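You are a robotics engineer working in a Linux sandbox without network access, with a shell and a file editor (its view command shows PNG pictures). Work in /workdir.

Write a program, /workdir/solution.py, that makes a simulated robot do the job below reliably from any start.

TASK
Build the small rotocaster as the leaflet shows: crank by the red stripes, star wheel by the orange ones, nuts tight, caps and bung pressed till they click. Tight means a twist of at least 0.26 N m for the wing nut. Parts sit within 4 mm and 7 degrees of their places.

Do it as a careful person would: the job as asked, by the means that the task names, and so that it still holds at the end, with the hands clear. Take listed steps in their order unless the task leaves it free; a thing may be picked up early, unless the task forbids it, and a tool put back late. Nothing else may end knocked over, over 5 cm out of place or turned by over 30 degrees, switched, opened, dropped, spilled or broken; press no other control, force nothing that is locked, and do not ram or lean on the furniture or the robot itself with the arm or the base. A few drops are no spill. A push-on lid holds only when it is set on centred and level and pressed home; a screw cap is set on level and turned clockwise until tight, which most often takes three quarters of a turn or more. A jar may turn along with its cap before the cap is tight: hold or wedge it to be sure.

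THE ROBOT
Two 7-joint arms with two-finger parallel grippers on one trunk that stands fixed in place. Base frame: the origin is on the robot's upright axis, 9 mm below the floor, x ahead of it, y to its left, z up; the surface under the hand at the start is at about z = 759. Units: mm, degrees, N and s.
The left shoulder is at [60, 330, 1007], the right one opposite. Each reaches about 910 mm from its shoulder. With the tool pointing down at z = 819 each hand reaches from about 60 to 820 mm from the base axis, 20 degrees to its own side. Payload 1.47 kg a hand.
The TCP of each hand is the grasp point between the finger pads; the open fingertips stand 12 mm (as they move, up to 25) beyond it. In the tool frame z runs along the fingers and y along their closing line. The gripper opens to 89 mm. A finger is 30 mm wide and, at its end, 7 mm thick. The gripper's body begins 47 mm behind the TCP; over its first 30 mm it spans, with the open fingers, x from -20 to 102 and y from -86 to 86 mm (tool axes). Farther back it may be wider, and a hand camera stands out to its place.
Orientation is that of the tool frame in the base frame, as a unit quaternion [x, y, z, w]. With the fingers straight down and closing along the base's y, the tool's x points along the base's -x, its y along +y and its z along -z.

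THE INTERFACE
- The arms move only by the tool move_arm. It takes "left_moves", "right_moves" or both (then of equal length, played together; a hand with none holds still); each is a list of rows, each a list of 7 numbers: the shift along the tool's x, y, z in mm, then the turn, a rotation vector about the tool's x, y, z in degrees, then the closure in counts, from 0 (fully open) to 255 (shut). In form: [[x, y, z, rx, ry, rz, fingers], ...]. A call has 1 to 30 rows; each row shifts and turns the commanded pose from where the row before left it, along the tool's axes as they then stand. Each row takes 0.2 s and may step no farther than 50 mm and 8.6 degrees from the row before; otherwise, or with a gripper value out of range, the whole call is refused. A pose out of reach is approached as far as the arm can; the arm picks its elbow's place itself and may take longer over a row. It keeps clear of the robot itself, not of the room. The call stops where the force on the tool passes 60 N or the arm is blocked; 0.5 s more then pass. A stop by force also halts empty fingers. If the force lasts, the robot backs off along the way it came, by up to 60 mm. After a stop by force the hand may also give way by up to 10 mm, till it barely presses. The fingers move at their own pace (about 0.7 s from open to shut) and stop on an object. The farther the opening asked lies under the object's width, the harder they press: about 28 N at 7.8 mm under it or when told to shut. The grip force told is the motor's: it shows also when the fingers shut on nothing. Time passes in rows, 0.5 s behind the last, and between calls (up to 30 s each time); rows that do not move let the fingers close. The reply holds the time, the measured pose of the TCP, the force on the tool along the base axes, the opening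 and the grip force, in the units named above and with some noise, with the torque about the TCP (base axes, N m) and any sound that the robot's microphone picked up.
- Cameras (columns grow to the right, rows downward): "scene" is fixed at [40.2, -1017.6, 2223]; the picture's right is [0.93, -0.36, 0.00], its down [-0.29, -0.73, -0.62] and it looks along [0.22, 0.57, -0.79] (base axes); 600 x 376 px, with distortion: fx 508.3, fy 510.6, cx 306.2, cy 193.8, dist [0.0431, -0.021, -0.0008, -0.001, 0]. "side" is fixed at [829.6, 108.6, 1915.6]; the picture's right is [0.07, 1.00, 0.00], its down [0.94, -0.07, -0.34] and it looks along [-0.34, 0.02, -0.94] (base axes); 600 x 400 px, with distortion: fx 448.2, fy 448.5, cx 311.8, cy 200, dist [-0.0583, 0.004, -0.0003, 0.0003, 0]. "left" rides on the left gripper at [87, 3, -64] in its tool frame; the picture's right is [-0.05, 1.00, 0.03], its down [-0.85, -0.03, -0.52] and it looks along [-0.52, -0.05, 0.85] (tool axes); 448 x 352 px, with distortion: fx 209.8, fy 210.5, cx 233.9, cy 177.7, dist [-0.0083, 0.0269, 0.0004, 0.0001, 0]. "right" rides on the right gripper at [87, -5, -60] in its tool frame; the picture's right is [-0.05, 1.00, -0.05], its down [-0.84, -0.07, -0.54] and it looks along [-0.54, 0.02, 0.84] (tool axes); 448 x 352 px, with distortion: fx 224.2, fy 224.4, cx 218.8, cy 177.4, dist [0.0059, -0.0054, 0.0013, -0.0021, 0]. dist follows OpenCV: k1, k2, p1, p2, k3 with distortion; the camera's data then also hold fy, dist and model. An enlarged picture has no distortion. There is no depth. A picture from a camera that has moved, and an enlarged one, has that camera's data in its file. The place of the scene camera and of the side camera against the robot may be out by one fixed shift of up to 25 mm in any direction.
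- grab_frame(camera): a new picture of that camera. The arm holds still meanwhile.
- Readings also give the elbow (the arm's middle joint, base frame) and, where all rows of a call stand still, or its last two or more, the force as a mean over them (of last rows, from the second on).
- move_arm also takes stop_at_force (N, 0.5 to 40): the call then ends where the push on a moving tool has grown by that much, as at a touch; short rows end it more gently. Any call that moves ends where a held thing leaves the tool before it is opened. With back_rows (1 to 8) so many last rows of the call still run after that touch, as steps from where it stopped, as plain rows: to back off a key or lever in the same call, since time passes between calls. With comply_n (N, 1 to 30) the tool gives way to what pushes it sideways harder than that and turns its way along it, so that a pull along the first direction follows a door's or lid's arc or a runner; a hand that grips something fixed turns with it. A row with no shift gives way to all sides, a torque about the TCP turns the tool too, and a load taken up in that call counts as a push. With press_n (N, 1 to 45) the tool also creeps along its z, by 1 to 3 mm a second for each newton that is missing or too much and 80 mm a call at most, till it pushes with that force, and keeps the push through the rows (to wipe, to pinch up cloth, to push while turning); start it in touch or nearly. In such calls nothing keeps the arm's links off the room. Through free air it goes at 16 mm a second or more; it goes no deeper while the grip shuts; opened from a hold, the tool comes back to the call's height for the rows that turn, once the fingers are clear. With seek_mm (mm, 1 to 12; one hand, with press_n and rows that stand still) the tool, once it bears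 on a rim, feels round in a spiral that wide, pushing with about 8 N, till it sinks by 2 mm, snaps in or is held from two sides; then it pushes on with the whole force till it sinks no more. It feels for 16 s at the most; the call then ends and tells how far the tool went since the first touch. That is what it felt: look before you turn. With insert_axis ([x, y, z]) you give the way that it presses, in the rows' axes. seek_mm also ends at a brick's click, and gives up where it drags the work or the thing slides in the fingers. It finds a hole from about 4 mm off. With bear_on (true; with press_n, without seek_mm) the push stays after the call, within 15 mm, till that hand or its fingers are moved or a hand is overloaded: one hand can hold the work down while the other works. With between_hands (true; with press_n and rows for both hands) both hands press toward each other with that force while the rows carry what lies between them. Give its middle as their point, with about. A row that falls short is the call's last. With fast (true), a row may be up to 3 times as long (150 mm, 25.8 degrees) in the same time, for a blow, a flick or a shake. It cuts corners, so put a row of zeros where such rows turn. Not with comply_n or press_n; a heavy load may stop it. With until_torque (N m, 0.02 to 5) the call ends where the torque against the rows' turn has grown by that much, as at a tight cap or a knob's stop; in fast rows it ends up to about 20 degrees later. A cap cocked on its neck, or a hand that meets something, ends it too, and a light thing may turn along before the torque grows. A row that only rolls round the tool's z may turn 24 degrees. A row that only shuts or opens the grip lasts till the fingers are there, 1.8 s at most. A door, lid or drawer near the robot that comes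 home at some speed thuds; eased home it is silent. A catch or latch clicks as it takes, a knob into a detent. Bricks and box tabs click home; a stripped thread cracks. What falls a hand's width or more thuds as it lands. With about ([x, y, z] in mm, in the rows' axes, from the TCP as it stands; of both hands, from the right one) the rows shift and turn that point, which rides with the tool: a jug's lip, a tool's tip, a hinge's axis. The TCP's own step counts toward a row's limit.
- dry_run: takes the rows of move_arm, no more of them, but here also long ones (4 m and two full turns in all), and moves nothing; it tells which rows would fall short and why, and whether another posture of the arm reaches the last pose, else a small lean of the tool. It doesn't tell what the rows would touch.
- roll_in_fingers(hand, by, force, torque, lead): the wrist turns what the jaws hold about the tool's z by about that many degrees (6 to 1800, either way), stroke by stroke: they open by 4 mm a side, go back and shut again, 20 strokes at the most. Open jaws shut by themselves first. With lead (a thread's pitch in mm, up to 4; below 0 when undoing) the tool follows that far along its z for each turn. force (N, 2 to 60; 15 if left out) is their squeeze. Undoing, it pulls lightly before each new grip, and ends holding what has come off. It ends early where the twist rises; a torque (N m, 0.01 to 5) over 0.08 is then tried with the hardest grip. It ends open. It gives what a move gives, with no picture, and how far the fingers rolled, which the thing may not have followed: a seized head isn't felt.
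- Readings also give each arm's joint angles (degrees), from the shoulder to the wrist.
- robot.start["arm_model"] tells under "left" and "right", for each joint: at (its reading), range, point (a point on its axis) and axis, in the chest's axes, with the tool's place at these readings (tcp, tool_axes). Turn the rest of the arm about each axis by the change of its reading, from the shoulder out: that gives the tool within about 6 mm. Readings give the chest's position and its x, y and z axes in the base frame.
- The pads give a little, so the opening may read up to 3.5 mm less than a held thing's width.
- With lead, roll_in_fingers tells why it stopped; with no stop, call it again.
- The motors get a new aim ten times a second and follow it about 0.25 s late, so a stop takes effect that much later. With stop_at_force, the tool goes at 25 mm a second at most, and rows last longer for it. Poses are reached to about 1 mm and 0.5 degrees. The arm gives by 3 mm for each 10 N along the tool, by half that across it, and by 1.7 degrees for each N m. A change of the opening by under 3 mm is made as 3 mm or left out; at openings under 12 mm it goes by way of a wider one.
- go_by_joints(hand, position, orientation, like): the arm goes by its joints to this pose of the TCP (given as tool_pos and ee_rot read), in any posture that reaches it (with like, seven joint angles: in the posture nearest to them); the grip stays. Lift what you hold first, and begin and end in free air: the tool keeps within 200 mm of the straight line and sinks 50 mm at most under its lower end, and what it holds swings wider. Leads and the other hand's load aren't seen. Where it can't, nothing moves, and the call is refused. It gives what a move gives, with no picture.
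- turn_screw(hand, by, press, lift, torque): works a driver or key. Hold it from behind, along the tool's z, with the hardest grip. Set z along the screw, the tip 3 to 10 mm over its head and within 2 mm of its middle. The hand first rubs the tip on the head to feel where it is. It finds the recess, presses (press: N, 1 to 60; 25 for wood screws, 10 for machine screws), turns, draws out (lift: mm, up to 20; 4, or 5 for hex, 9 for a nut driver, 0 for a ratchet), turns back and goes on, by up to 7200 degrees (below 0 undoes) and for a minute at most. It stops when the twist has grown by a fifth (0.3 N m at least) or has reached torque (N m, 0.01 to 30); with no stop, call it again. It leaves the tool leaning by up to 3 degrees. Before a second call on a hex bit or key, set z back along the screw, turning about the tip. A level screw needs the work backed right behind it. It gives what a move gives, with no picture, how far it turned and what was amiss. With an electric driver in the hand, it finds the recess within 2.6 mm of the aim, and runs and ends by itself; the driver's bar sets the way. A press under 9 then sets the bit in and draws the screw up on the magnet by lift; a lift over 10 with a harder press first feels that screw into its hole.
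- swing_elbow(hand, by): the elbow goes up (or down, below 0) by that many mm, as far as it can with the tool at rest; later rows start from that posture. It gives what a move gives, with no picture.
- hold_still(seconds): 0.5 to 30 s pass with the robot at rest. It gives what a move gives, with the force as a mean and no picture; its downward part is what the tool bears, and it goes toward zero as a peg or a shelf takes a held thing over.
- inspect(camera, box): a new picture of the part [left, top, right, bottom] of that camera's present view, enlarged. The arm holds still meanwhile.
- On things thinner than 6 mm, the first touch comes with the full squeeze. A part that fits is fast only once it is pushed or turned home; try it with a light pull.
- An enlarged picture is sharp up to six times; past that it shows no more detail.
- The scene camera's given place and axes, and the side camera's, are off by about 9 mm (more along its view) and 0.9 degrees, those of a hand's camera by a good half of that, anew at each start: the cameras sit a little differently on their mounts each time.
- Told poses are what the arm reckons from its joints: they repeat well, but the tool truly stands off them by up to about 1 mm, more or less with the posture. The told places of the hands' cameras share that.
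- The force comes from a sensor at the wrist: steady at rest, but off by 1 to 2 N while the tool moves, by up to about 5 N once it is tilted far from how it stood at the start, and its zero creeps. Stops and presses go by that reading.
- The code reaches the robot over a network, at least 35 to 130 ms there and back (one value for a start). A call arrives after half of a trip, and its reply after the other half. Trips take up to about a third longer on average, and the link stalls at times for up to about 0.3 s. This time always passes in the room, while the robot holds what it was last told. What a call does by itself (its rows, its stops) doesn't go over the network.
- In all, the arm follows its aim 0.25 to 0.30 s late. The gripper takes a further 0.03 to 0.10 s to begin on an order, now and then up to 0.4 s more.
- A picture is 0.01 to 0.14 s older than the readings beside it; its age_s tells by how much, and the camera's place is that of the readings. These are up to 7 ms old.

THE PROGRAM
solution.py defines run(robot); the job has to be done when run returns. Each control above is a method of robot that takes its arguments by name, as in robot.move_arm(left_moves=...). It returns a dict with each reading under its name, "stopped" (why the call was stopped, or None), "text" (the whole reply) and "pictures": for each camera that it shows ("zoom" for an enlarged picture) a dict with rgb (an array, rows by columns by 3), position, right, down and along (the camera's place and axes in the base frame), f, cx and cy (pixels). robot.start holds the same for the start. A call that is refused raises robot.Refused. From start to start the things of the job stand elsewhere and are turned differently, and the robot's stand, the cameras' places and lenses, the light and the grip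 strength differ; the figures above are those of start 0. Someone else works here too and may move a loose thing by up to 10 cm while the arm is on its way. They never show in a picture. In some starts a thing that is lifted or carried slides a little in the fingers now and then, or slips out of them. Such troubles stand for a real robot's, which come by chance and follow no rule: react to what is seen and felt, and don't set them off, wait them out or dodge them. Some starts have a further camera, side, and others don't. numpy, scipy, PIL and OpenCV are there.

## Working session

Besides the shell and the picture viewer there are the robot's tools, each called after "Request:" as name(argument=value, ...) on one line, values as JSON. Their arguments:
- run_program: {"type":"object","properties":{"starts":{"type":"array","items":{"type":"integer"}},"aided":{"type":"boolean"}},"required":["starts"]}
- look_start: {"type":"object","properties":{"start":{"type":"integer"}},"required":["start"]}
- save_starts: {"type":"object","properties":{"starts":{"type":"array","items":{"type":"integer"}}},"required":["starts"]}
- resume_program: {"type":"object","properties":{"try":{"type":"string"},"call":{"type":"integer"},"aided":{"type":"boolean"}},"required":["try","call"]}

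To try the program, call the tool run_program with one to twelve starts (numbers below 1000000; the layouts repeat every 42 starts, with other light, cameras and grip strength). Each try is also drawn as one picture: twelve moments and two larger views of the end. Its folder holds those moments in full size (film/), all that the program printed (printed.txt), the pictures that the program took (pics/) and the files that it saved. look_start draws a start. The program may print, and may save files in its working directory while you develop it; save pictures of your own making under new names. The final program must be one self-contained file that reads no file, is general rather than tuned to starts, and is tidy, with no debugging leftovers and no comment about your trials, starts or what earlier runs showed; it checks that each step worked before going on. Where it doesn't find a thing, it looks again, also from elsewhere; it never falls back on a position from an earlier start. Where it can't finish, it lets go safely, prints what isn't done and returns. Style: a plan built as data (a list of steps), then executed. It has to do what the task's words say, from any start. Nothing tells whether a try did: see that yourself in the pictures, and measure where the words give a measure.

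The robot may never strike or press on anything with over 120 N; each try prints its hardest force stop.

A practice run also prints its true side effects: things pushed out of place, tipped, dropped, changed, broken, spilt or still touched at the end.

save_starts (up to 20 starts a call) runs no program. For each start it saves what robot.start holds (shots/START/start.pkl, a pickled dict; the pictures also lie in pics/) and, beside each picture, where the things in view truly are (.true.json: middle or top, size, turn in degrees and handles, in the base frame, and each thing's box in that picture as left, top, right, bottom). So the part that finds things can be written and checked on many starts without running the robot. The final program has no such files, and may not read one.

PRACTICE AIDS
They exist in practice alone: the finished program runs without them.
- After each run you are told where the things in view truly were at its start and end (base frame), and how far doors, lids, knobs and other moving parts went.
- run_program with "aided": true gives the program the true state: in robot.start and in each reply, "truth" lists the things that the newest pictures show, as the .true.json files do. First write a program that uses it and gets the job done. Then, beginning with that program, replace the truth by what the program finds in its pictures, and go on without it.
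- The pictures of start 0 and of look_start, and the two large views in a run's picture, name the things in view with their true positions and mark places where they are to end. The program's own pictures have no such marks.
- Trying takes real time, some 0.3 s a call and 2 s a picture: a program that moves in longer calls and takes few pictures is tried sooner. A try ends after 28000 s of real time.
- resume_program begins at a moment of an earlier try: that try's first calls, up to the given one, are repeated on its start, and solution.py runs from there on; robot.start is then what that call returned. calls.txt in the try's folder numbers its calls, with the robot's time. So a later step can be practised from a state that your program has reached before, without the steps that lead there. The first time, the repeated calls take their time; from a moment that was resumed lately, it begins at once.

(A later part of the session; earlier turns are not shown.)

Request:
run_program(starts=[1,2,7,13], aided=true)

```text
start 1: the program ran to its end; ended at 83 s after 55 calls; force stops 0; side effects: none; picture: runs/008_start1/film.png
truly, at the start (base frame, mm): caster base board middle [493.0, 49.0, 780.0], turned -176.0 degrees; upright middle [761.0, -223.0, 842.0], turned 167.0 degrees; frame rest middle [283.0, 529.0, 821.0], turned -141.0 degrees; upright middle [747.0, -286.0, 842.0], turned 167.0 degrees; frame rest middle [384.0, 608.0, 821.0], turned 81.0 degrees; striker peg middle [276.0, -259.0, 782.0], turned -90.0 degrees; outer frame middle [629.0, 454.0, 772.0], turned -178.0 degrees; inner frame middle [355.0, 375.0, 794.0], turned 16.0 degrees; star wheel middle [733.0, -350.0, 800.0], turned 77.0 degrees; crank middle [433.0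, -187.0, 767.0], turned -134.0 degrees; lower mould half middle [478.0, -514.0, 772.0], turned 158.0 degrees; upper mould half middle [659.0, -547.0, 769.0], turned 8.0 degrees; clamp batten middle [371.0, -364.0, 763.0], turned -169.0 degrees; black bearing cap middle [562.0, -234.0, 768.0], turned -59.0 degrees; black bearing cap middle [335.0, -277.0, 765.0], turned 166.0 degrees; blue bearing cap middle [627.0, -267.0, 765.0], turned -7.0 degrees
truly, at the end (base frame, mm): caster base board middle [493.0, 49.0, 780.0], turned -176.0 degrees; upright middle [761.0, -223.0, 842.0], turned 167.0 degrees; frame rest middle [283.0, 529.0, 821.0], turned -141.0 degrees; upright middle [747.0, -286.0, 842.0], turned 167.0 degrees; frame rest middle [384.0, 608.0, 821.0], turned 81.0 degrees; striker peg middle [276.0, -259.0, 782.0], turned -90.0 degrees; outer frame middle [629.0, 454.0, 772.0], turned -178.0 degrees; inner frame middle [355.0, 375.0, 794.0], turned 16.0 degrees; star wheel middle [733.0, -350.0, 800.0], turned 77.0 degrees; crank middle [433.0, -187.0, 767.0], turned -134.0 degrees; lower mould half middle [478.0, -514.0, 772.0], turned 158.0 degrees; upper mould half middle [659.0, -547.0, 769.0], turned 8.0 degrees; clamp batten middle [371.0, -364.0, 763.0], turned -169.0 degrees; black bearing cap middle [562.0, -234.0, 768.0], turned -59.0 degrees; black bearing cap middle [335.0, -277.0, 765.0], turned 166.0 degrees; blue bearing cap middle [627.0, -267.0, 765.0], turned -7.0 degrees

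start 2: the program ran to its end; ended at 82 s after 55 calls; force stops 0; side effects: none; picture: runs/008_start2/film.png
truly, at the start (base frame, mm): caster base board middle [466.0, 22.0, 764.0], turned 92.0 degrees; upright middle [751.0, -202.0, 820.0], turned -159.0 degrees; frame rest middle [308.0, 505.0, 801.0], turned 170.0 degrees; upright middle [772.0, -257.0, 820.0], turned -159.0 degrees; frame rest middle [416.0, 527.0, 801.0], turned 121.0 degrees; striker peg middle [650.0, -103.0, 766.0], turned -72.0 degrees; outer frame middle [744.0, 536.0, 757.0], turned -80.0 degrees; inner frame middle [502.0, 320.0, 777.0], turned 171.0 degrees; star wheel middle [730.0, -369.0, 750.0], turned 72.0 degrees; crank middle [737.0, -90.0, 752.0], turned -155.0 degrees; lower mould half middle [401.0, -424.0, 756.0], turned -59.0 degrees; upper mould half middle [528.0, -381.0, 754.0], turned 3.0 degrees; clamp batten middle [536.0, -539.0, 748.0], turned -164.0 degrees; blue bearing cap middle [624.0, -292.0, 750.0], turned 6.0 degrees; blue bearing cap middle [525.0, -232.0, 750.0], turned 125.0 degrees; black bearing cap middle [592.0, -193.0, 753.0], turned -59.0 degrees
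truly, at the end (base frame, mm): caster base board middle [466.0, 22.0, 764.0], turned 92.0 degrees; upright middle [751.0, -202.0, 820.0], turned -159.0 degrees; frame rest middle [308.0, 505.0, 801.0], turned 170.0 degrees; upright middle [772.0, -257.0, 820.0], turned -159.0 degrees; frame rest middle [416.0, 527.0, 801.0], turned 121.0 degrees; striker peg middle [650.0, -103.0, 766.0], turned -72.0 degrees; outer frame middle [744.0, 536.0, 757.0], turned -80.0 degrees; inner frame middle [502.0, 320.0, 777.0], turned 171.0 degrees; star wheel middle [730.0, -369.0, 750.0], turned 72.0 degrees; crank middle [737.0, -90.0, 752.0], turned -155.0 degrees; lower mould half middle [401.0, -424.0, 756.0], turned -59.0 degrees; upper mould half middle [528.0, -381.0, 754.0], turned 3.0 degrees; clamp batten middle [536.0, -539.0, 748.0], turned -164.0 degrees; blue bearing cap middle [624.0, -292.0, 750.0], turned 6.0 degrees; blue bearing cap middle [525.0, -232.0, 750.0], turned 125.0 degrees; black bearing cap middle [592.0, -193.0, 753.0], turned -59.0 degrees

start 7: the program ran to its end; ended at 74 s after 55 calls; force stops 0; side effects: none; picture: runs/008_start7/film.png
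truly, at the start (base frame, mm): caster base board middle [583.0, 183.0, 763.0], turned 11.0 degrees; upright middle [666.0, -43.0, 817.0], turned -160.0 degrees; frame rest middle [352.0, 672.0, 799.0], turned 1.0 degrees; upright middle [685.0, -95.0, 817.0], turned -160.0 degrees; frame rest middle [355.0, 301.0, 799.0], turned 0.0 degrees; striker peg middle [587.0, 49.0, 765.0], turned 47.0 degrees; outer frame middle [553.0, 626.0, 756.0], turned -86.0 degrees; inner frame middle [347.0, 456.0, 776.0], turned 98.0 degrees; star wheel middle [704.0, -149.0, 780.0], turned 110.0 degrees; crank middle [525.0, -408.0, 752.0], turned 66.0 degrees; lower mould half middle [380.0, -44.0, 756.0], turned -153.0 degrees; upper mould half middle [475.0, -118.0, 754.0], turned 6.0 degrees; clamp batten middle [421.0, -251.0, 748.0], turned -118.0 degrees; blue bearing cap middle [534.0, -4.0, 750.0], turned -162.0 degrees; blue bearing cap middle [602.0, -224.0, 750.0], turned 61.0 degrees; black bearing cap middle [334.0, -155.0, 750.0], turned 30.0 degrees
truly, at the end (base frame, mm): caster base board middle [583.0, 183.0, 763.0], turned 11.0 degrees; upright middle [666.0, -43.0, 817.0], turned -160.0 degrees; frame rest middle [352.0, 672.0, 799.0], turned 1.0 degrees; upright middle [685.0, -95.0, 817.0], turned -160.0 degrees; frame rest middle [355.0, 301.0, 799.0], turned 0.0 degrees; striker peg middle [587.0, 49.0, 765.0], turned 47.0 degrees; outer frame middle [553.0, 626.0, 756.0], turned -86.0 degrees; inner frame middle [347.0, 456.0, 776.0], turned 98.0 degrees; star wheel middle [704.0, -149.0, 780.0], turned 110.0 degrees; crank middle [525.0, -408.0, 752.0], turned 66.0 degrees; lower mould half middle [380.0, -44.0, 756.0], turned -153.0 degrees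; upper mould half middle [475.0, -118.0, 754.0], turned 6.0 degrees; clamp batten middle [421.0, -251.0, 748.0], turned -118.0 degrees; blue bearing cap middle [534.0, -4.0, 750.0], turned -162.0 degrees; blue bearing cap middle [602.0, -224.0, 750.0], turned 61.0 degrees; black bearing cap middle [334.0, -155.0, 750.0], turned 30.0 degrees
short right [515.4433778  113.04648176 980.        ] None

start 13: the program ran to its end; ended at 81 s after 55 calls; force stops 0; side effects: none; picture: runs/008_start13/film.png
truly, at the start (base frame, mm): caster base board middle [621.0, 60.0, 769.0], turned 95.0 degrees; upright middle [762.0, -288.0, 829.0], turned -7.0 degrees; frame rest middle [500.0, 333.0, 808.0], turned -151.0 degrees; upright middle [754.0, -349.0, 829.0], turned 173.0 degrees; frame rest middle [352.0, 511.0, 808.0], turned -26.0 degrees; striker peg middle [374.0, -531.0, 771.0], turned -136.0 degrees; outer frame middle [794.0, 411.0, 761.0], turned 31.0 degrees; inner frame middle [358.0, 325.0, 783.0], turned -179.0 degrees; star wheel middle [602.0, -386.0, 769.0], turned -32.0 degrees; crank middle [479.0, -431.0, 756.0], turned -162.0 degrees; lower mould half middle [388.0, -397.0, 761.0], turned 93.0 degrees; upper mould half middle [541.0, -530.0, 758.0], turned 70.0 degrees; clamp batten middle [389.0, -130.0, 752.0], turned 41.0 degrees; black bearing cap middle [633.0, -471.0, 754.0], turned 77.0 degrees; black bearing cap middle [466.0, -257.0, 754.0], turned -50.0 degrees; blue bearing cap middle [559.0, -422.0, 757.0], turned -91.0 degrees
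truly, at the end (base frame, mm): caster base board middle [621.0, 60.0, 769.0], turned 95.0 degrees; upright middle [762.0, -288.0, 829.0], turned -7.0 degrees; frame rest middle [500.0, 333.0, 808.0], turned -151.0 degrees; upright middle [754.0, -349.0, 829.0], turned 173.0 degrees; frame rest middle [352.0, 511.0, 808.0], turned -26.0 degrees; striker peg middle [374.0, -531.0, 771.0], turned -136.0 degrees; outer frame middle [794.0, 411.0, 761.0], turned 31.0 degrees; inner frame middle [358.0, 325.0, 783.0], turned -179.0 degrees; star wheel middle [602.0, -386.0, 769.0], turned -32.0 degrees; crank middle [479.0, -431.0, 756.0], turned -162.0 degrees; lower mould half middle [388.0, -397.0, 761.0], turned 93.0 degrees; upper mould half middle [541.0, -530.0, 758.0], turned 70.0 degrees; clamp batten middle [389.0, -130.0, 752.0], turned 41.0 degrees; black bearing cap middle [633.0, -471.0, 754.0], turned 77.0 degrees; black bearing cap middle [466.0, -257.0, 754.0], turned -50.0 degrees; blue bearing cap middle [559.0, -422.0, 757.0], turned -91.0 degrees
```

```bash
cd /workdir; ls runs; du -sh runs; df -h . | tail -1
```

```text
002_start0
003_start0
004_start0
005_start0
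006_start0
007_start0
008_start1
008_start13
008_start2
008_start7
214M	runs
/dev/vda        252G  1.7G   80G   3% /
```

```bash
cd /workdir && ls . src dev runs && wc -l src/*.py && cat src/a_geometry.py src/b_parts.py
```

```text
.:
dev
pics
runs
shots
solution.py
src
start0

dev:
build.py
dimfit.py
fit_board.py
fit_parts.py
leaf.png
lib0.py
mont.py
mount0.pkl
ortho.py
sol.py
t_survey.py
tmp.py

runs:
002_start0
003_start0
004_start0
005_start0
006_start0
007_start0
008_start1
008_start13
008_start2
008_start7

src:
a_geometry.py
b_parts.py
c_vision.py
d_arm.py
  225 src/a_geometry.py
   74 src/b_parts.py
  109 src/c_vision.py
  211 src/d_arm.py
  619 total
import itertools

import cv2
import numpy as np
from scipy.spatial import ConvexHull, cKDTree
from scipy.spatial.transform import Rotation

# ---------------------------------------------------------------------------
# Poses and solids (mm and degrees throughout)
# ---------------------------------------------------------------------------

X, Y, Z = np.eye(3)
BEVEL = 0.15


def unit(v):
    v = np.asarray(v, float)
    return v / np.maximum(np.linalg.norm(v, axis=-1, keepdims=True), 1e-12)


def turn(rotvec):
    """Rotation matrix of a rotation vector given in degrees."""
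    return cv2.Rodrigues(np.radians(np.asarray(rotvec, float)))[0]


def rotvec(R):
    return Rotation.from_matrix(R[:3, :3]).as_rotvec(degrees=True)


def angle(a, b):
    return np.degrees(np.arccos(np.clip(unit(a) @ unit(b), -1, 1)))


def heading(v):
    return np.degrees(np.arctan2(v[1], v[0]))


def wrap(degrees):
    return (degrees + 180) % 360 - 180


def pose(p=(0, 0, 0), R=np.eye(3)):
    T = np.eye(4)
    T[:3, :3], T[:3, 3] = R, p
    return T


def inverse(T):
    return pose(-T[:3, 3] @ T[:3, :3], T[:3, :3].T)


def carry(T, points):
    """Points of frame T in the frame that T is given in."""
    return np.asarray(points) @ T[:3, :3].T + T[:3, 3]


def shifted(T, v):
    return pose(T[:3, 3] + v, T[:3, :3])


def nudged(T, twist):
    """T after a shift and a turn about its own origin, both along the outer axes."""
    return pose(T[:3, 3] + twist[:3], turn(twist[3:]) @ T[:3, :3])


def twist_between(A, B):
    return np.r_[B[:3, 3] - A[:3, 3], rotvec(B[:3, :3] @ A[:3, :3].T)]


class Solid:
    """A convex body between two matching outlines, less its convex holes."""

    def __init__(self, first, second, colour=None, holes=(), smooth=False):
        self.first, self.second = np.array(first, float), np.array(second, float)
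        self.colour, self.holes, self.smooth = colour, holes, smooth
        a, b = self.first, self.second
        self.vertices = np.vstack([a, b])
        self.middle = self.vertices.mean(0)
        self.radius = np.linalg.norm(self.vertices - self.middle, axis=1).max()
        end = np.cross(a[1] - a[0], a[2] - a[1])
        normals = unit(np.vstack([np.cross(np.roll(a, -1, 0) - a, b - a), end, end]))
        anchors = np.vstack([a, a[0], b[0]])
        self.normals = normals * np.sign(((anchors - self.middle) * normals).sum(1))[:, None]
        self.offsets = (self.normals * anchors).sum(1)

    def scaled(self, k):
        return Solid(self.first * k, self.second * k, self.colour,
                     [hole.scaled(k) for hole in self.holes], self.smooth)

    def edges(self):
        """Yields (start, end, normal of one face, normal of the other, is rounded off)."""
        a, b, n = self.first, self.second, len(self.first)
        for i in range(n):
            yield a[i], a[(i + 1) % n], self.normals[i], self.normals[n], False
            yield b[i], b[(i + 1) % n], self.normals[i], self.normals[n + 1], False
            yield a[i], b[i], self.normals[i], self.normals[(i - 1) % n], self.smooth
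        for hole in self.holes:
            for start, end, wall, mouth, _ in list(hole.edges()):
                if abs(self.outside((start + end) / 2)) < 1e-3:
                    yield start, end, -wall, mouth, False

    def faces(self):
        a, b = self.first, self.second
        return list(np.stack([a, np.roll(a, -1, 0), np.roll(b, -1, 0), b], 1)) + [a, b]

    def outside(self, points):
        """About how far the points lie outside the body; holes count as filled."""
        return (points @ self.normals.T - self.offsets).max(-1)

    def contains(self, points):
        inside = self.outside(points) < 0
        for hole in self.holes:
            inside &= hole.outside(points) > 0
        return inside

    def crossing(self, points, rays):
        """Where points + t * rays enter and leave the body."""
        speed = rays @ self.normals.T
        speed[np.abs(speed) < 1e-9] = 1e-9
        t = (self.offsets - points @ self.normals.T) / speed
        return np.where(speed < 0, t, -np.inf).max(1), np.where(speed > 0, t, np.inf).min(1)

    def hides(self, points, eye):
        """Which points can't be seen from the eye because of this body."""
        rays = eye - points
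        length = np.linalg.norm(rays, axis=1)
        rays = rays / length[:, None]
        hidden = np.linalg.norm(np.cross(self.middle - points, rays), axis=1) < self.radius
        if hidden.any():
            points, rays = points[hidden], rays[hidden]
            enter, leave = self.crossing(points, rays)
            enter, leave = np.maximum(enter, 0), np.minimum(leave, length[hidden])
            through = leave - enter
            for hole in self.holes:
                a, b = hole.crossing(points, rays)
                through -= np.maximum(np.minimum(b, leave) - np.maximum(a, enter), 0)
            hidden[hidden] = through > 0.1
        return hidden


def prism(axis, outline, span, colour=None, holes=(), far_outline=None, smooth=False):
    """An outline in the two other coordinates, swept along "x", "y" or "z"."""
    far_outline = outline if far_outline is None else far_outline
    ends = [np.insert(np.array(o, float), "xyz".index(axis), at, axis=1)
            for o, at in zip((outline, far_outline), span)]
    return Solid(*ends, colour, holes, smooth)


def rectangle(u, v):
    u, v = [(-w / 2, w / 2) if np.isscalar(w) else w for w in (u, v)]
    return [(u[0], v[0]), (u[1], v[0]), (u[1], v[1]), (u[0], v[1])]


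def box(x, y, z, colour=None, holes=()):
    """Each extent is a (from, to) pair or a size centred on zero."""
    return prism("z", rectangle(x, y), (-z / 2, z / 2) if np.isscalar(z) else z, colour, holes)


def rod(axis, diameter, span, colour=None, at=(0, 0), holes=(), far_diameter=None):
    a = np.linspace(0, 2 * np.pi, 20, endpoint=False)
    circle = np.c_[np.cos(a), np.sin(a)] * 0.503
    return prism(axis, circle * diameter + at, span, colour, holes,
                 circle * (far_diameter or diameter) + at, smooth=True)


def mirrored(axis, *solids):
    flip = 1 - 2 * np.eye(3)["xyz".index(axis)]
    return list(solids) + [solid.scaled(flip) for solid in solids]


class Screen:
    """Solids that may stand in the way of a view."""

    def __init__(self, solids):
        self.solids = solids
        self.vertices = np.vstack([solid.vertices for solid in solids])
        self.middle = (self.vertices.min(0) + self.vertices.max(0)) / 2
        self.radius = np.linalg.norm(self.vertices - self.middle, axis=1).max()

    def contains(self, points):
        return np.any([solid.contains(points) for solid in self.solids], axis=0)

    def hides(self, points, eye):
        return np.any([solid.hides(points, eye) for solid in self.solids], axis=0)


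class Shape(Screen):
    """A thing made of solids, with points spread along its edges and over its faces."""

    def __init__(self, solids, scale=1.0):
        super().__init__([solid.scaled(scale) for solid in solids])
        self._sample_edges(np.clip(self.radius / 25, 1.0, 3.0))
        self._sample_faces(np.clip(self.radius / 12, 2.5, 12.0))

    def _sample_edges(self, spacing):
        edges = [edge + (solid.colour,) for solid in self.solids for edge in solid.edges()]
        start, end, one, other, smooth, colour = map(np.array, zip(*edges))
        counts = np.ceil(np.linalg.norm(end - start, axis=1) / spacing - 0.25).astype(int)
        index = np.repeat(np.arange(len(edges)), counts)
        share = np.concatenate([(np.arange(n) + 0.5) / max(n, 1) for n in counts])
        points = start[index] + share[:, None] * (end - start)[index]
        one, other = one[index], other[index]
        across = unit(one - other) * 0.08
        free = ~(self.contains(points + across) | self.contains(points - across))
        index = index[free]
        self.index, self.share = index, share[free]
        self.points, self.tangents = points[free], unit(end - start)[index]
        self.sides = np.stack([one[free], other[free]], 1)
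        self.smooth, self.colours = smooth[index], colour[index]
        outer = np.all([solid.outside(self.points + side * 0.05) > 0 for solid in self.solids
                        for side in self.sides.transpose(1, 0, 2)], axis=0)
        self.points -= BEVEL * self.sides.sum(1) * (outer & ~self.smooth)[:, None]

    def _sample_faces(self, spacing):
        points = []
        for solid in self.solids:
            for face in solid.faces():
                for a, b in zip(face[1:-1], face[2:]):
                    n = int(np.linalg.norm([a - face[0], b - face[0], a - b], axis=1).max() / spacing) + 2
                    u, v = np.meshgrid(np.linspace(0, 1, n), np.linspace(0, 1, n))
                    u, v = u[u + v < 1.001, None], v[u + v < 1.001, None]
                    points.append(face[0] + u * (a - face[0]) + v * (b - face[0]))
        points = np.vstack(points)
        keep = np.unique(np.round(points / spacing) @ [1, 1e3, 1e6], return_index=True)[1]
        self.skin = np.vstack([self.vertices, self.points[::2], points[keep]])
# ---------------------------------------------------------------------------
# The kit, at its nominal size
# ---------------------------------------------------------------------------


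def fork(floor, y, colour):
    """The two prongs of an open bearing."""
    outline = [(4.4, floor), (14, floor), (14, floor + 9), (6.4, floor + 9), (4.4, floor + 7)]
    return mirrored("x", prism("y", outline, y, colour))


def axles(axis, root, drive):
    """A frame's stub axles; the one toward `drive` (+1 or -1) has a collar and a square end."""
    def stub(diameter, start, end, sign=drive):
        return rod(axis, diameter, (sign * start, sign * end), "steel", at=(0, 18))

    square, tip = rectangle(8, (14, 22)), rectangle(5, (15.5, 20.5))
    start, shoulder, collar, plain_end = root
    return [stub(14, start, shoulder), stub(14, start, shoulder, -drive), stub(8, shoulder, collar),
            stub(8, shoulder, plain_end, -drive), stub(11, collar, collar + 4),
            prism(axis, square, (drive * (collar + 4), drive * (collar + 20)), "steel"),
            prism(axis, square, (drive * (collar + 20), drive * (collar + 22)), "steel", far_outline=tip)]


SOLIDS = {
    "board": [
        box(339.8, 219.6, (3.4, 21), "wood",
            holes=[*mirrored("y", box(81, (49.6, 86.6), (11, 21))), rod("z", 14.5, (6, 21), at=(22, 0))]),
        *mirrored("x", box((73.8, 106.1), 202.3, (21, 25), "slate"),
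                  box((111.3, 148.9), 95.4, (21, 43), "pale", holes=[box((122.4, 137.8), 60.7, (21, 43))])),
        box((152.2, 167.3), 212.3, (21, 21.3), "red"), box(120.6, (-106.4, -92), (21, 21.3), "orange")],
    "rack": [box(230, 90, (1, 27), "wood",
                 holes=[box((-55.3, -7), 15.3, (18, 27)), box((22, 38), 61.5, (8, 27)),
                        box((82, 98), 61.5, (8, 27))])],
    "peg": [rod("z", 12, (0, 1), "ochre", far_diameter=14), rod("z", 14, (1, 46), "ochre"),
            rod("z", 14, (46, 47), "ochre", far_diameter=12)],
    "rest": [box(80, 36, (0, 119), "green")],
    "upright": [
        prism("y", [(-30, 0), (30, 0), (30, 46), (14, 124), (-14, 124), (-30, 46)], (-7.5, 7.5), "pale"),
        box(28, 15, (124, 133), "pale"), *fork(133, (-7.5, 7.5), "pale")],
    "outer frame": [
        *mirrored("x", box((99.4, 113.6), 170.2, (0, 27.6), "pale")),
        *mirrored("y", box(198.8, (71.1, 85.1), (0, 13.8), "pale"), *fork(13.8, (71.1, 85.1), "white")),
        box((100.3, 112.7), 166.4, (27.6, 27.9), "red"), *axles("x", (113.6, 120.8, 139, 141), 1)],
    "inner frame": [
        *mirrored("x", box((63.2, 75.2), 116.2, (0, 13.8), "pale"),
                  rod("z", 6, (13.8, 68), "steel", at=(50.2, 0))),
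        *mirrored("y", box(126.4, (46.1, 58.2), (0, 25.6), "pale")),
        box(126.4, 68, (0, 13.8), "wood", holes=[box(71, 55.2, (6, 13.8))]),
        box(122.4, (-57.3, -47), (25.6, 25.9), "orange"), *axles("y", (58.2, 68.5, 87, 88), -1)],
    "crank": [box((0, 15.6), 17.8, 17.8, "red", holes=[prism("x", rectangle(8.4, 8.4), (0, 15.6))]),
              box((9, 15.6), (-61.4, -8.9), 17.8, "red"), rod("x", 17.8, (15.6, 52.8), "black", at=(-52, 0))],
    "star wheel": [
        box(18, 14, 18, "orange", holes=[prism("y", rectangle(8.5, 8.5), (-7, 7))]),
        *mirrored("x", *mirrored("z", prism("y", [(9, 4.8), (21.2, 17), (17, 21.2), (4.8, 9)], (-7, 7),
                                            "orange")))],
    "lower mould": [
        box(69.8, 53.8, (0, 21.8), "white", holes=[rod("z", 34.8, (8, 21.8))]),
        *mirrored("x", *mirrored("y", rod("z", 8.8, (21.8, 27), "white", at=(27, 19), far_diameter=5.3)))],
    "upper mould": [box(69.8, 53.8, (0, 21.8), "white",
                        holes=[rod("z", 13, (14, 21.8)), rod("z", 34.8, (0, 14))])],
    "batten": [box(128, 32, (0, 10), "brown",
                   holes=[rod("z", 20.8, (0, 10)), *mirrored("x", rod("z", 7, (0, 10), at=(50.2, 0)))])],
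    "wing nut": [
        rod("z", 19, (0, 2.2), "steel", holes=[rod("z", 6.4, (0, 2.2))]),
        rod("z", 13, (2.2, 10.8), "steel", holes=[rod("z", 6.4, (2.2, 10.8))]),
        *mirrored("x", prism("y", [(5, 2.8), (15.4, 8.6), (18.5, 18), (16, 21.4), (10.2, 21.4), (5, 10.7)],
                             (-1.6, 1.6), "steel"))],
    "bung": [rod("z", 12.6, (-6, 0), "yellow"), rod("z", 18, (0, 23.5), "yellow"),
             rod("z", 18, (23.5, 25.5), "yellow", far_diameter=14)],
}
SOLIDS.update({colour + " cap": [box(38.6, 14.2, (8, 19.8), colour),
                                 *mirrored("x", box((14.5, 19.3), 14.2, (0, 8), colour))]
               for colour in ("blue", "black")})
```

```bash
cd /workdir && cat src/c_vision.py src/d_arm.py dev/build.py dev/t_survey.py
```

```text
# ---------------------------------------------------------------------------
# Pictures, and fitting shapes to their edges
# ---------------------------------------------------------------------------


class View:
    """A picture without distortion; its camera sits at `mount` on something at `carrier`."""

    def __init__(self, picture, carrier=np.eye(4), mount=None):
        self.K = np.array([[picture["f"], 0, picture["cx"] - 0.5],
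                           [0, picture.get("fy", picture["f"]), picture["cy"] - 0.5], [0, 0, 1]])
        self.rgb = np.asarray(picture["rgb"]).astype(np.float32)
        if "dist" in picture:
            self.rgb = cv2.undistort(self.rgb, self.K, np.array(picture["dist"], float))
        self.size = np.array(self.rgb.shape[1::-1])
        self.carrier, self.arm, self.screens = carrier, None, []
        self.mount = inverse(carrier) @ camera_pose(picture) if mount is None else mount
        self.light = cv2.GaussianBlur((self.rgb + 10) ** 2, (0, 0), 0.7)

    @property
    def pose(self):
        return self.carrier @ self.mount

    @property
    def eye(self):
        return self.pose[:3, 3]

    def project(self, points, camera=None):
        p = carry(inverse(self.pose if camera is None else camera), points) @ self.K.T
        return p[..., :2] / np.maximum(p[..., 2:], 1.0)

    def shows(self, pixels, margin=0):
        return ((pixels >= margin) & (pixels <= self.size - 1 - margin)).all(-1)

    def rays(self, pixels):
        pixels = np.asarray(pixels, float)
        flat = (pixels - self.K[:2, 2]) / np.diag(self.K)[:2]
        return np.concatenate([flat, np.ones_like(flat[..., :1])], -1) @ self.pose[:3, :3].T

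    def on_level(self, pixels, z):
        rays = self.rays(pixels)
        return self.eye + rays * (z - self.eye[2]) / np.minimum(rays[..., 2:], -1e-3)

    def pixel_size(self, point):
        return (point - self.eye) @ self.pose[:3, 2] / self.K[0, 0]


def camera_pose(picture):
    axes = np.array([picture["right"], picture["down"], picture["along"]], float).T
    return pose(picture["position"], Rotation.from_matrix(axes).as_matrix())


def sample(image, pixels):
    pixels = np.asarray(pixels, np.float32)
    flat = pixels.reshape(len(pixels), -1, 2)
    values = cv2.remap(image, flat, None, cv2.INTER_LINEAR, borderMode=cv2.BORDER_REPLICATE)
    return values.reshape(pixels.shape[:-1] + image.shape[2:])


def unhidden(points, eye, screens):
    """Which points are in plain sight past the (shape, pose) pairs in screens."""
    free = np.ones(len(points), bool)
    for shape, T in screens:
        off_line = np.cross(carry(T, shape.middle) - eye, unit(points - eye))
        near = free & (np.linalg.norm(off_line, axis=1) < shape.radius)
        if near.any():
            back = np.linalg.inv(T)
            free[near] = ~shape.hides(carry(back, points[near]), carry(back, eye))
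    return free


def visible_edges(view, shape, T, screens=()):
    """Edge points that the view should show: indices, pixels, outward normals, is on the outline."""
    eye = carry(np.linalg.inv(T), view.eye)
    facing = np.einsum("nkj,nj->nk", shape.sides, unit(eye - shape.points))
    outline = (facing.max(1) > 0) & (facing.min(1) <= 0)
    points = carry(T, shape.points)
    pixels = view.project(points)
    crease = ~shape.smooth & (facing.min(1) > 0.12)
    index = np.flatnonzero((outline | crease) & view.shows(pixels, 3))
    lifted = carry(T, shape.points[index] + 0.05 * shape.sides[index].sum(1))
    index = index[unhidden(lifted, view.eye, [(shape, T), *screens])]
    pixels = pixels[index]
    along = unit(view.project(carry(T, shape.points[index] + 0.1 * shape.tangents[index])) - pixels)
    normals = along[:, ::-1] * [1, -1]
    front = shape.sides[index, facing[index].argmax(1)]
    inward = np.cross(front, shape.tangents[index])
    inward *= -np.sign((inward * shape.sides[index].sum(1)).sum(1))[:, None]
    inside = view.project(carry(T, shape.points[index] + 0.1 * inward)) - pixels
    normals *= np.where((normals * inside).sum(1) > 0, -1, 1)[:, None]
    return index, pixels, normals, outline[index]


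def find_edges(view, pixels, normals, reach):
    """For each pixel, how far along its normal the likeliest edge lies, and that edge's contrast."""
    steps = np.arange(-int(reach) - 2, int(reach) + 3)
    along = normals[:, None, None, ::-1] * [1, -1] * np.array([-2.5, -1, 1, 2.5])[:, None, None]
    strips = sample(view.light, pixels[:, None, None] + along + normals[:, None, None] * steps[:, None])
    slopes = strips[:, :, 2:] - strips[:, :, :-2]
    halves = (slopes[:, :2].mean(1) * slopes[:, 2:].mean(1)).sum(-1)
    contrast = np.sqrt(np.maximum(halves, 0))
    before, here, after = contrast[:, :-2], contrast[:, 1:-1], contrast[:, 2:]
    steps = steps[2:-2]
    levels = ((here >= before) & (here > after)) * here / (2 * np.sqrt(strips[:, :, 2:-2].mean((1, 3))))
    merit = levels / (levels + 12) * np.exp(-(steps / reach) ** 2)
    rows, best = np.arange(len(pixels)), merit.argmax(1)
    before, here, after = before[rows, best], here[rows, best], after[rows, best]
    fine = np.clip((after - before) / np.maximum(2 * (2 * here - before - after), 1e-6), -0.5, 0.5)
    return steps[best] + fine, levels[rows, best]
# ---------------------------------------------------------------------------
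# An arm with its gripper and camera
# ---------------------------------------------------------------------------

FULL_GAP = 88.8
DOWN = np.diag([1.0, -1.0, -1.0])


class Trouble(Exception):
    """Something didn't work out; the step is looked at afresh."""


def tool_axes(yaw, lean=(0, 0, 0)):
    """Fingers down with the camera toward `yaw`, then leaning by a rotation vector."""
    return turn(lean) @ turn(Z * yaw) @ DOWN


def yaw_and_lean(T):
    lean = unit(np.cross(-Z, T[:3, 2])) * angle(-Z, T[:3, 2])
    return heading(turn(-lean) @ T[:3, 0]), lean


def tip_reach(gap):
    """How far the fingertips stand beyond the TCP; the fingers swing on links."""
    return np.sqrt(55 ** 2 - ((gap - 18) / 2) ** 2) - 29.9


def hand_boxes(gap):
    """The hand as (low corner, high corner) boxes in the tool frame; the first four are the fingers."""
    tip, half = tip_reach(gap), gap / 2
    finger = np.array([[(-16, half, tip - 42), (16, half + 7, tip)],
                       [(-8.5, half, tip - 46), (8.5, half + 13.5, tip - 8)],
                       [(-14, half + 1, tip - 75), (14, half + 26, tip - 41)],
                       [(-14, half + 1, tip - 85), (14, half + 38, tip - 49)],
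                       [(-8, half + 1, tip - 95), (8, min(half + 51, 86), tip - 57)]])
    other = (finger * [1, -1, 1])
    fingers = np.stack([finger, np.sort(other, axis=1)], 1).reshape(-1, 2, 3)
    body = [[(-24, -52, -80), (24, 52, -47)], [(-40, -52, -160), (40, 52, -80)],
            [(-60, -17, -127), (-30, 17, -76)], [(70, -22, -108), (112, 22, -64)],
            [(35, -8, -130), (80, 8, -88)], [(-46, -46, -290), (46, 46, -160)]]
    return np.vstack([fingers, body])


def box_corners(boxes):
    picks = np.array(list(itertools.product((0, 1), repeat=3)))
    return boxes[:, picks, [0, 1, 2]].reshape(-1, 3)


def box_distance(boxes, points):
    """The least distance between any of the boxes and any of the points."""
    if not len(points):
        return np.inf
    apart = np.maximum(np.maximum(boxes[:, None, 0] - points, points - boxes[:, None, 1]), 0)
    return np.sqrt(np.einsum("bpj,bpj->bp", apart, apart).min())


class Arm:
    def __init__(self, robot, side):
        self.robot, self.side, self.reading = robot, side, robot.start
        self.outward = 1 if side == "left" else -1
        model = robot.start["arm_model"][side]
        chest = pose(robot.start["chest position"], np.array(robot.start["chest axes"]).T)
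        self.zero, self.limits = np.array(model["at"]), np.array(model["range"])
        self.pivots, self.axes = carry(chest, model["point"]), unit(model["axis"]) @ chest[:3, :3].T
        self.zero_tool = chest @ pose(model["tcp"], np.array(model["tool_axes"]).T)
        self.shoulder = self.pivots[0]
        self.lens = View(robot.start["pictures"][side], self.tool)
        self.told_mount = self.mount = self.lens.mount
        self.aim, self.doubt, self.closure = self.tool, 1.0, 0

    @property
    def tool(self):
        return pose(self.read("tool_pos"), Rotation.from_quat(self.read("ee_rot")).as_matrix())

    @property
    def gap(self):
        return float(self.read("finger_gap"))

    @property
    def force(self):
        return np.array(self.reading.get(self.side + "_mean force", self.read("contact_force")))

    def read(self, name):
        return np.array(self.reading[f"{self.side}_{name}"], float)

    # Kinematics

    def chain(self, joints):
        """The tool's pose and each joint's pivot and axis at these joint angles."""
        R, p, pivots, axes = np.eye(3), np.zeros(3), [], []
        for pivot, axis, by in zip(self.pivots, self.axes, joints - self.zero):
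            pivots.append(R @ pivot + p)
            axes.append(R @ axis)
            R = R @ turn(axis * by)
            p = pivots[-1] - R @ pivot
        return pose(p, R) @ self.zero_tool, np.array(pivots), np.array(axes)

    def solve(self, T, joints):
        """Joint angles near the given ones that put the tool at T, or None."""
        weights = np.array([1, 1, 1, 4, 4, 4])
        for _ in range(30):
            tool, pivots, axes = self.chain(joints)
            error = twist_between(tool, T) * weights
            if np.abs(error).max() < 0.5:
                return joints
            J = np.c_[np.radians(np.cross(axes, tool[:3, 3] - pivots)), axes].T * weights[:, None]
            step = J.T @ np.linalg.solve(J @ J.T + 0.02 * np.eye(6), error)
            joints = joints + step / max(1, np.abs(step).max() / 20)
        return None

    def bearing(self, T):
        return heading(T[:3, 3] - self.shoulder)

    def posture(self, T):
        """The elbow-up joint angles for a tool pose, or None if it is out of easy reach."""
        wrist = T[:3, 3] - 247 * T[:3, 2] - self.shoulder
        if np.linalg.norm(wrist) > 720:
            return None
        bearing = heading(wrist)
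        roll = wrap(yaw_and_lean(T)[0] - bearing)
        joints = self.solve(T, np.array([-self.outward * bearing, 10, 0, 105, 0, 65, self.outward * roll]))
        if joints is None:
            return None
        joints[6] = wrap(joints[6])
        return joints if self.slack(joints) > 0 else None

    def slack(self, joints):
        """How many degrees the joints keep from their ends, the elbow from being stretched."""
        ends = np.minimum(joints - self.limits[:, 0], self.limits[:, 1] - joints)
        return min(ends.min() - 4, ends[6] - 12, joints[3] - 40, 140 - joints[5])

    def between(self, A, B, share):
        """Poses on the way from A to B, rolling the way round that the wrist can."""
        (yaw_a, lean_a), (yaw_b, lean_b) = yaw_and_lean(A), yaw_and_lean(B)
        joints = self.posture(B)
        rolls = [self.outward * self.read("joint angles")[6], 0 if joints is None else self.outward * joints[6]]
        yaw_a, yaw_b = [self.bearing(T) + roll + wrap(yaw - self.bearing(T) - roll)
                        for T, yaw, roll in zip((A, B), (yaw_a, yaw_b), rolls)]
        if share is None:
            turning = abs(yaw_b - yaw_a) + np.linalg.norm(lean_b - lean_a)
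            share = np.linspace(0, 1, int(max(np.linalg.norm(B[:3, 3] - A[:3, 3]) / 35, turning / 8)) + 2)
        return [pose(A[:3, 3] + k * (B[:3, 3] - A[:3, 3]),
                     tool_axes(yaw_a + k * (yaw_b - yaw_a), lean_a + k * (lean_b - lean_a))) for k in share]

    # Moving

    def rows(self, path, stride):
        """Rows of move_arm that lead from the commanded pose through the poses of the path."""
        rows, here = [], self.aim
        for T in path:
            shift, by = T[:3, 3] - here[:3, 3], rotvec(inverse(here) @ T)
            n = int(max(np.linalg.norm(shift) / stride, np.linalg.norm(by) / 8.4)) + 1
            rows += [[*shift / n @ here[:3, :3] @ turn(by * i / n), *by / n] for i in range(n)]
            here = T
        return rows

    def send(self, rows, **options):
        rows = [[float(v) for v in row] + [self.closure] for row in rows]
        self.reading = self.robot.move_arm(**{self.side + "_moves": rows}, **options)
        return self.reading["stopped"]

    def move(self, *path, stride=45, **options):
        """Goes through free air; True unless something stopped it."""
        rows = self.rows(path, stride) + [[0] * 6]
        self.doubt += (0.003 * np.linalg.norm(path[-1][:3, 3] - self.aim[:3, 3])) ** 2 + 1e-3
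        self.aim = path[-1]
        if any(self.send(rows[i:i + 30], **options) for i in range(0, len(rows), 30)):
            self.aim, self.doubt = self.tool, 1.0
            return False
        miss = twist_between(self.aim, self.tool)
        arrived = np.abs(miss).max() < 2.5 or self.doubt > 5
        gain = self.doubt / (self.doubt + 0.12) if arrived else 1.0
        self.aim = nudged(self.aim, miss * np.repeat([gain, max(gain, 0.5)], 3))
        self.doubt = 0.12 * gain
        return arrived

    def rejoin(self, T):
        """Goes to T by the joints, ending elbow-up."""
        self.reading = self.robot.go_by_joints(
            hand=self.side, position=T[:3, 3].tolist(), like=self.posture(T).tolist(),
            orientation=Rotation.from_matrix(T[:3, :3]).as_quat().tolist())
        self.aim, self.doubt = self.tool, 1.0

    # Looking

    def fingers(self, gap=None):
        """The fingers as a shape, a little enlarged, to tell what they hide."""
        boxes = hand_boxes(self.gap if gap is None else gap)[:6] + [[-1.2], [1.2]]
        return Screen([box(*extents.T) for extents in boxes])

    def picture(self, window=None):
        """A picture from the hand: all of it, or the window (left, top, right, bottom) enlarged."""
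        if window is None:
            picture = self.robot.grab_frame(camera=self.side)["pictures"][self.side]
        else:
            window = [int(round(v)) for v in window]
            picture = self.robot.inspect(camera=self.side, box=window)["pictures"]["zoom"]
        view = View(picture, camera_pose(picture) @ inverse(self.told_mount), self.mount)
        view.arm, view.screens = self, [(self.fingers(), view.carrier)]
        return view

    def look(self, points, margin=1.25):
        """An enlarged picture that takes in these points."""
        size = self.lens.size
        pixels = np.clip(self.lens.project(points, self.tool @ self.mount), 0, size)
        half = size * np.clip((np.ptp(pixels, axis=0) * margin / size).max(), 1 / 6, 0.995) / 2
        middle = np.clip((pixels.min(0) + pixels.max(0)) / 2, half, size - half)
        return self.picture([*middle - half, *middle + half])

    def with_camera_at(self, eye, R):
        return pose(eye - R @ self.mount[:3, 3], R)
import glob,sys,os
os.chdir('/workdir')
def text(): return '\n\n'.join(open(f).read() for f in sorted(glob.glob('/workdir/src/*.py')))
if __name__=='__main__':
    t=text()
    open('dev/sol.py','w').write(t)
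    for f in sys.argv[1:]: t+='\n\n'+open(f).read()
    open('solution.py','w').write(t)
import pickle
def run(robot):
    A={s:Arm(robot,s) for s in('left','right')}; out=[]
    b=[t for t in robot.start['truth'] if 'board' in t['name']][0]; B=np.array(b['centre'])
    def keep(v,name): out.append(dict(name=name,side=v.arm.side,K=v.K,rgb=v.rgb.round().clip(0,255).astype(np.uint8),carrier=v.carrier,mount=v.mount))
    def go(a,T):
        ok=a.move(*a.between(a.aim,T,None)[1:],T)
        if not ok: print('short',a.side,T[:3,3],a.reading['stopped'])
    def nadir(a,x,y,z=1190):
        yaw=heading(np.array([x,y,0])-a.shoulder)
        return a.with_camera_at(np.array([x,y,z]),turn(Z*yaw)@tool_axes(0,Y*-38))
    park=lambda a: pose([250,a.outward*620,1120],tool_axes(a.outward*57))
    for a in A.values(): a.rejoin(park(a))
    for a in A.values():
        spots=[(470,-560),(700,-460),(680,-180),(470,-250)] if a.side=='right' else [(470,550),(700,450),(480,200)]
        for x,y in spots:
            go(a,nadir(a,x,y)); keep(a.picture(),'wide')
            if a.side=='right':
                for u in(40,214):
                    for v in(0,130): keep(a.picture([u,v,u+194,v+152]),'tile')
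        for roll,lean,d in[(0,(0,0),330),(-130,(0,20),300),(-50,(20,0),270),(50,(-15,-30),330),(130,(0,-15),280)]:
            for pull in np.arange(0,200,20):
                az=heading(B-a.shoulder); R=turn(Z*az)@turn([lean[0],lean[1],0])@tool_axes(roll)
                T=a.with_camera_at(B-R@unit([-.3,0,1])*d-pull*turn(Z*az)@X,R)
                if a.posture(T) is not None: break
            T[2,3]=max(T[2,3],980)
            go(a,T); keep(a.look(B+np.array([[1,1,0],[1,-1,0],[-1,1,0],[-1,-1,0]])*[170,110,0]@turn(Z*b['yaw']).T,1.0),'calib')
        go(a,park(a))
    pickle.dump(out,open('views.pkl','wb'))
```

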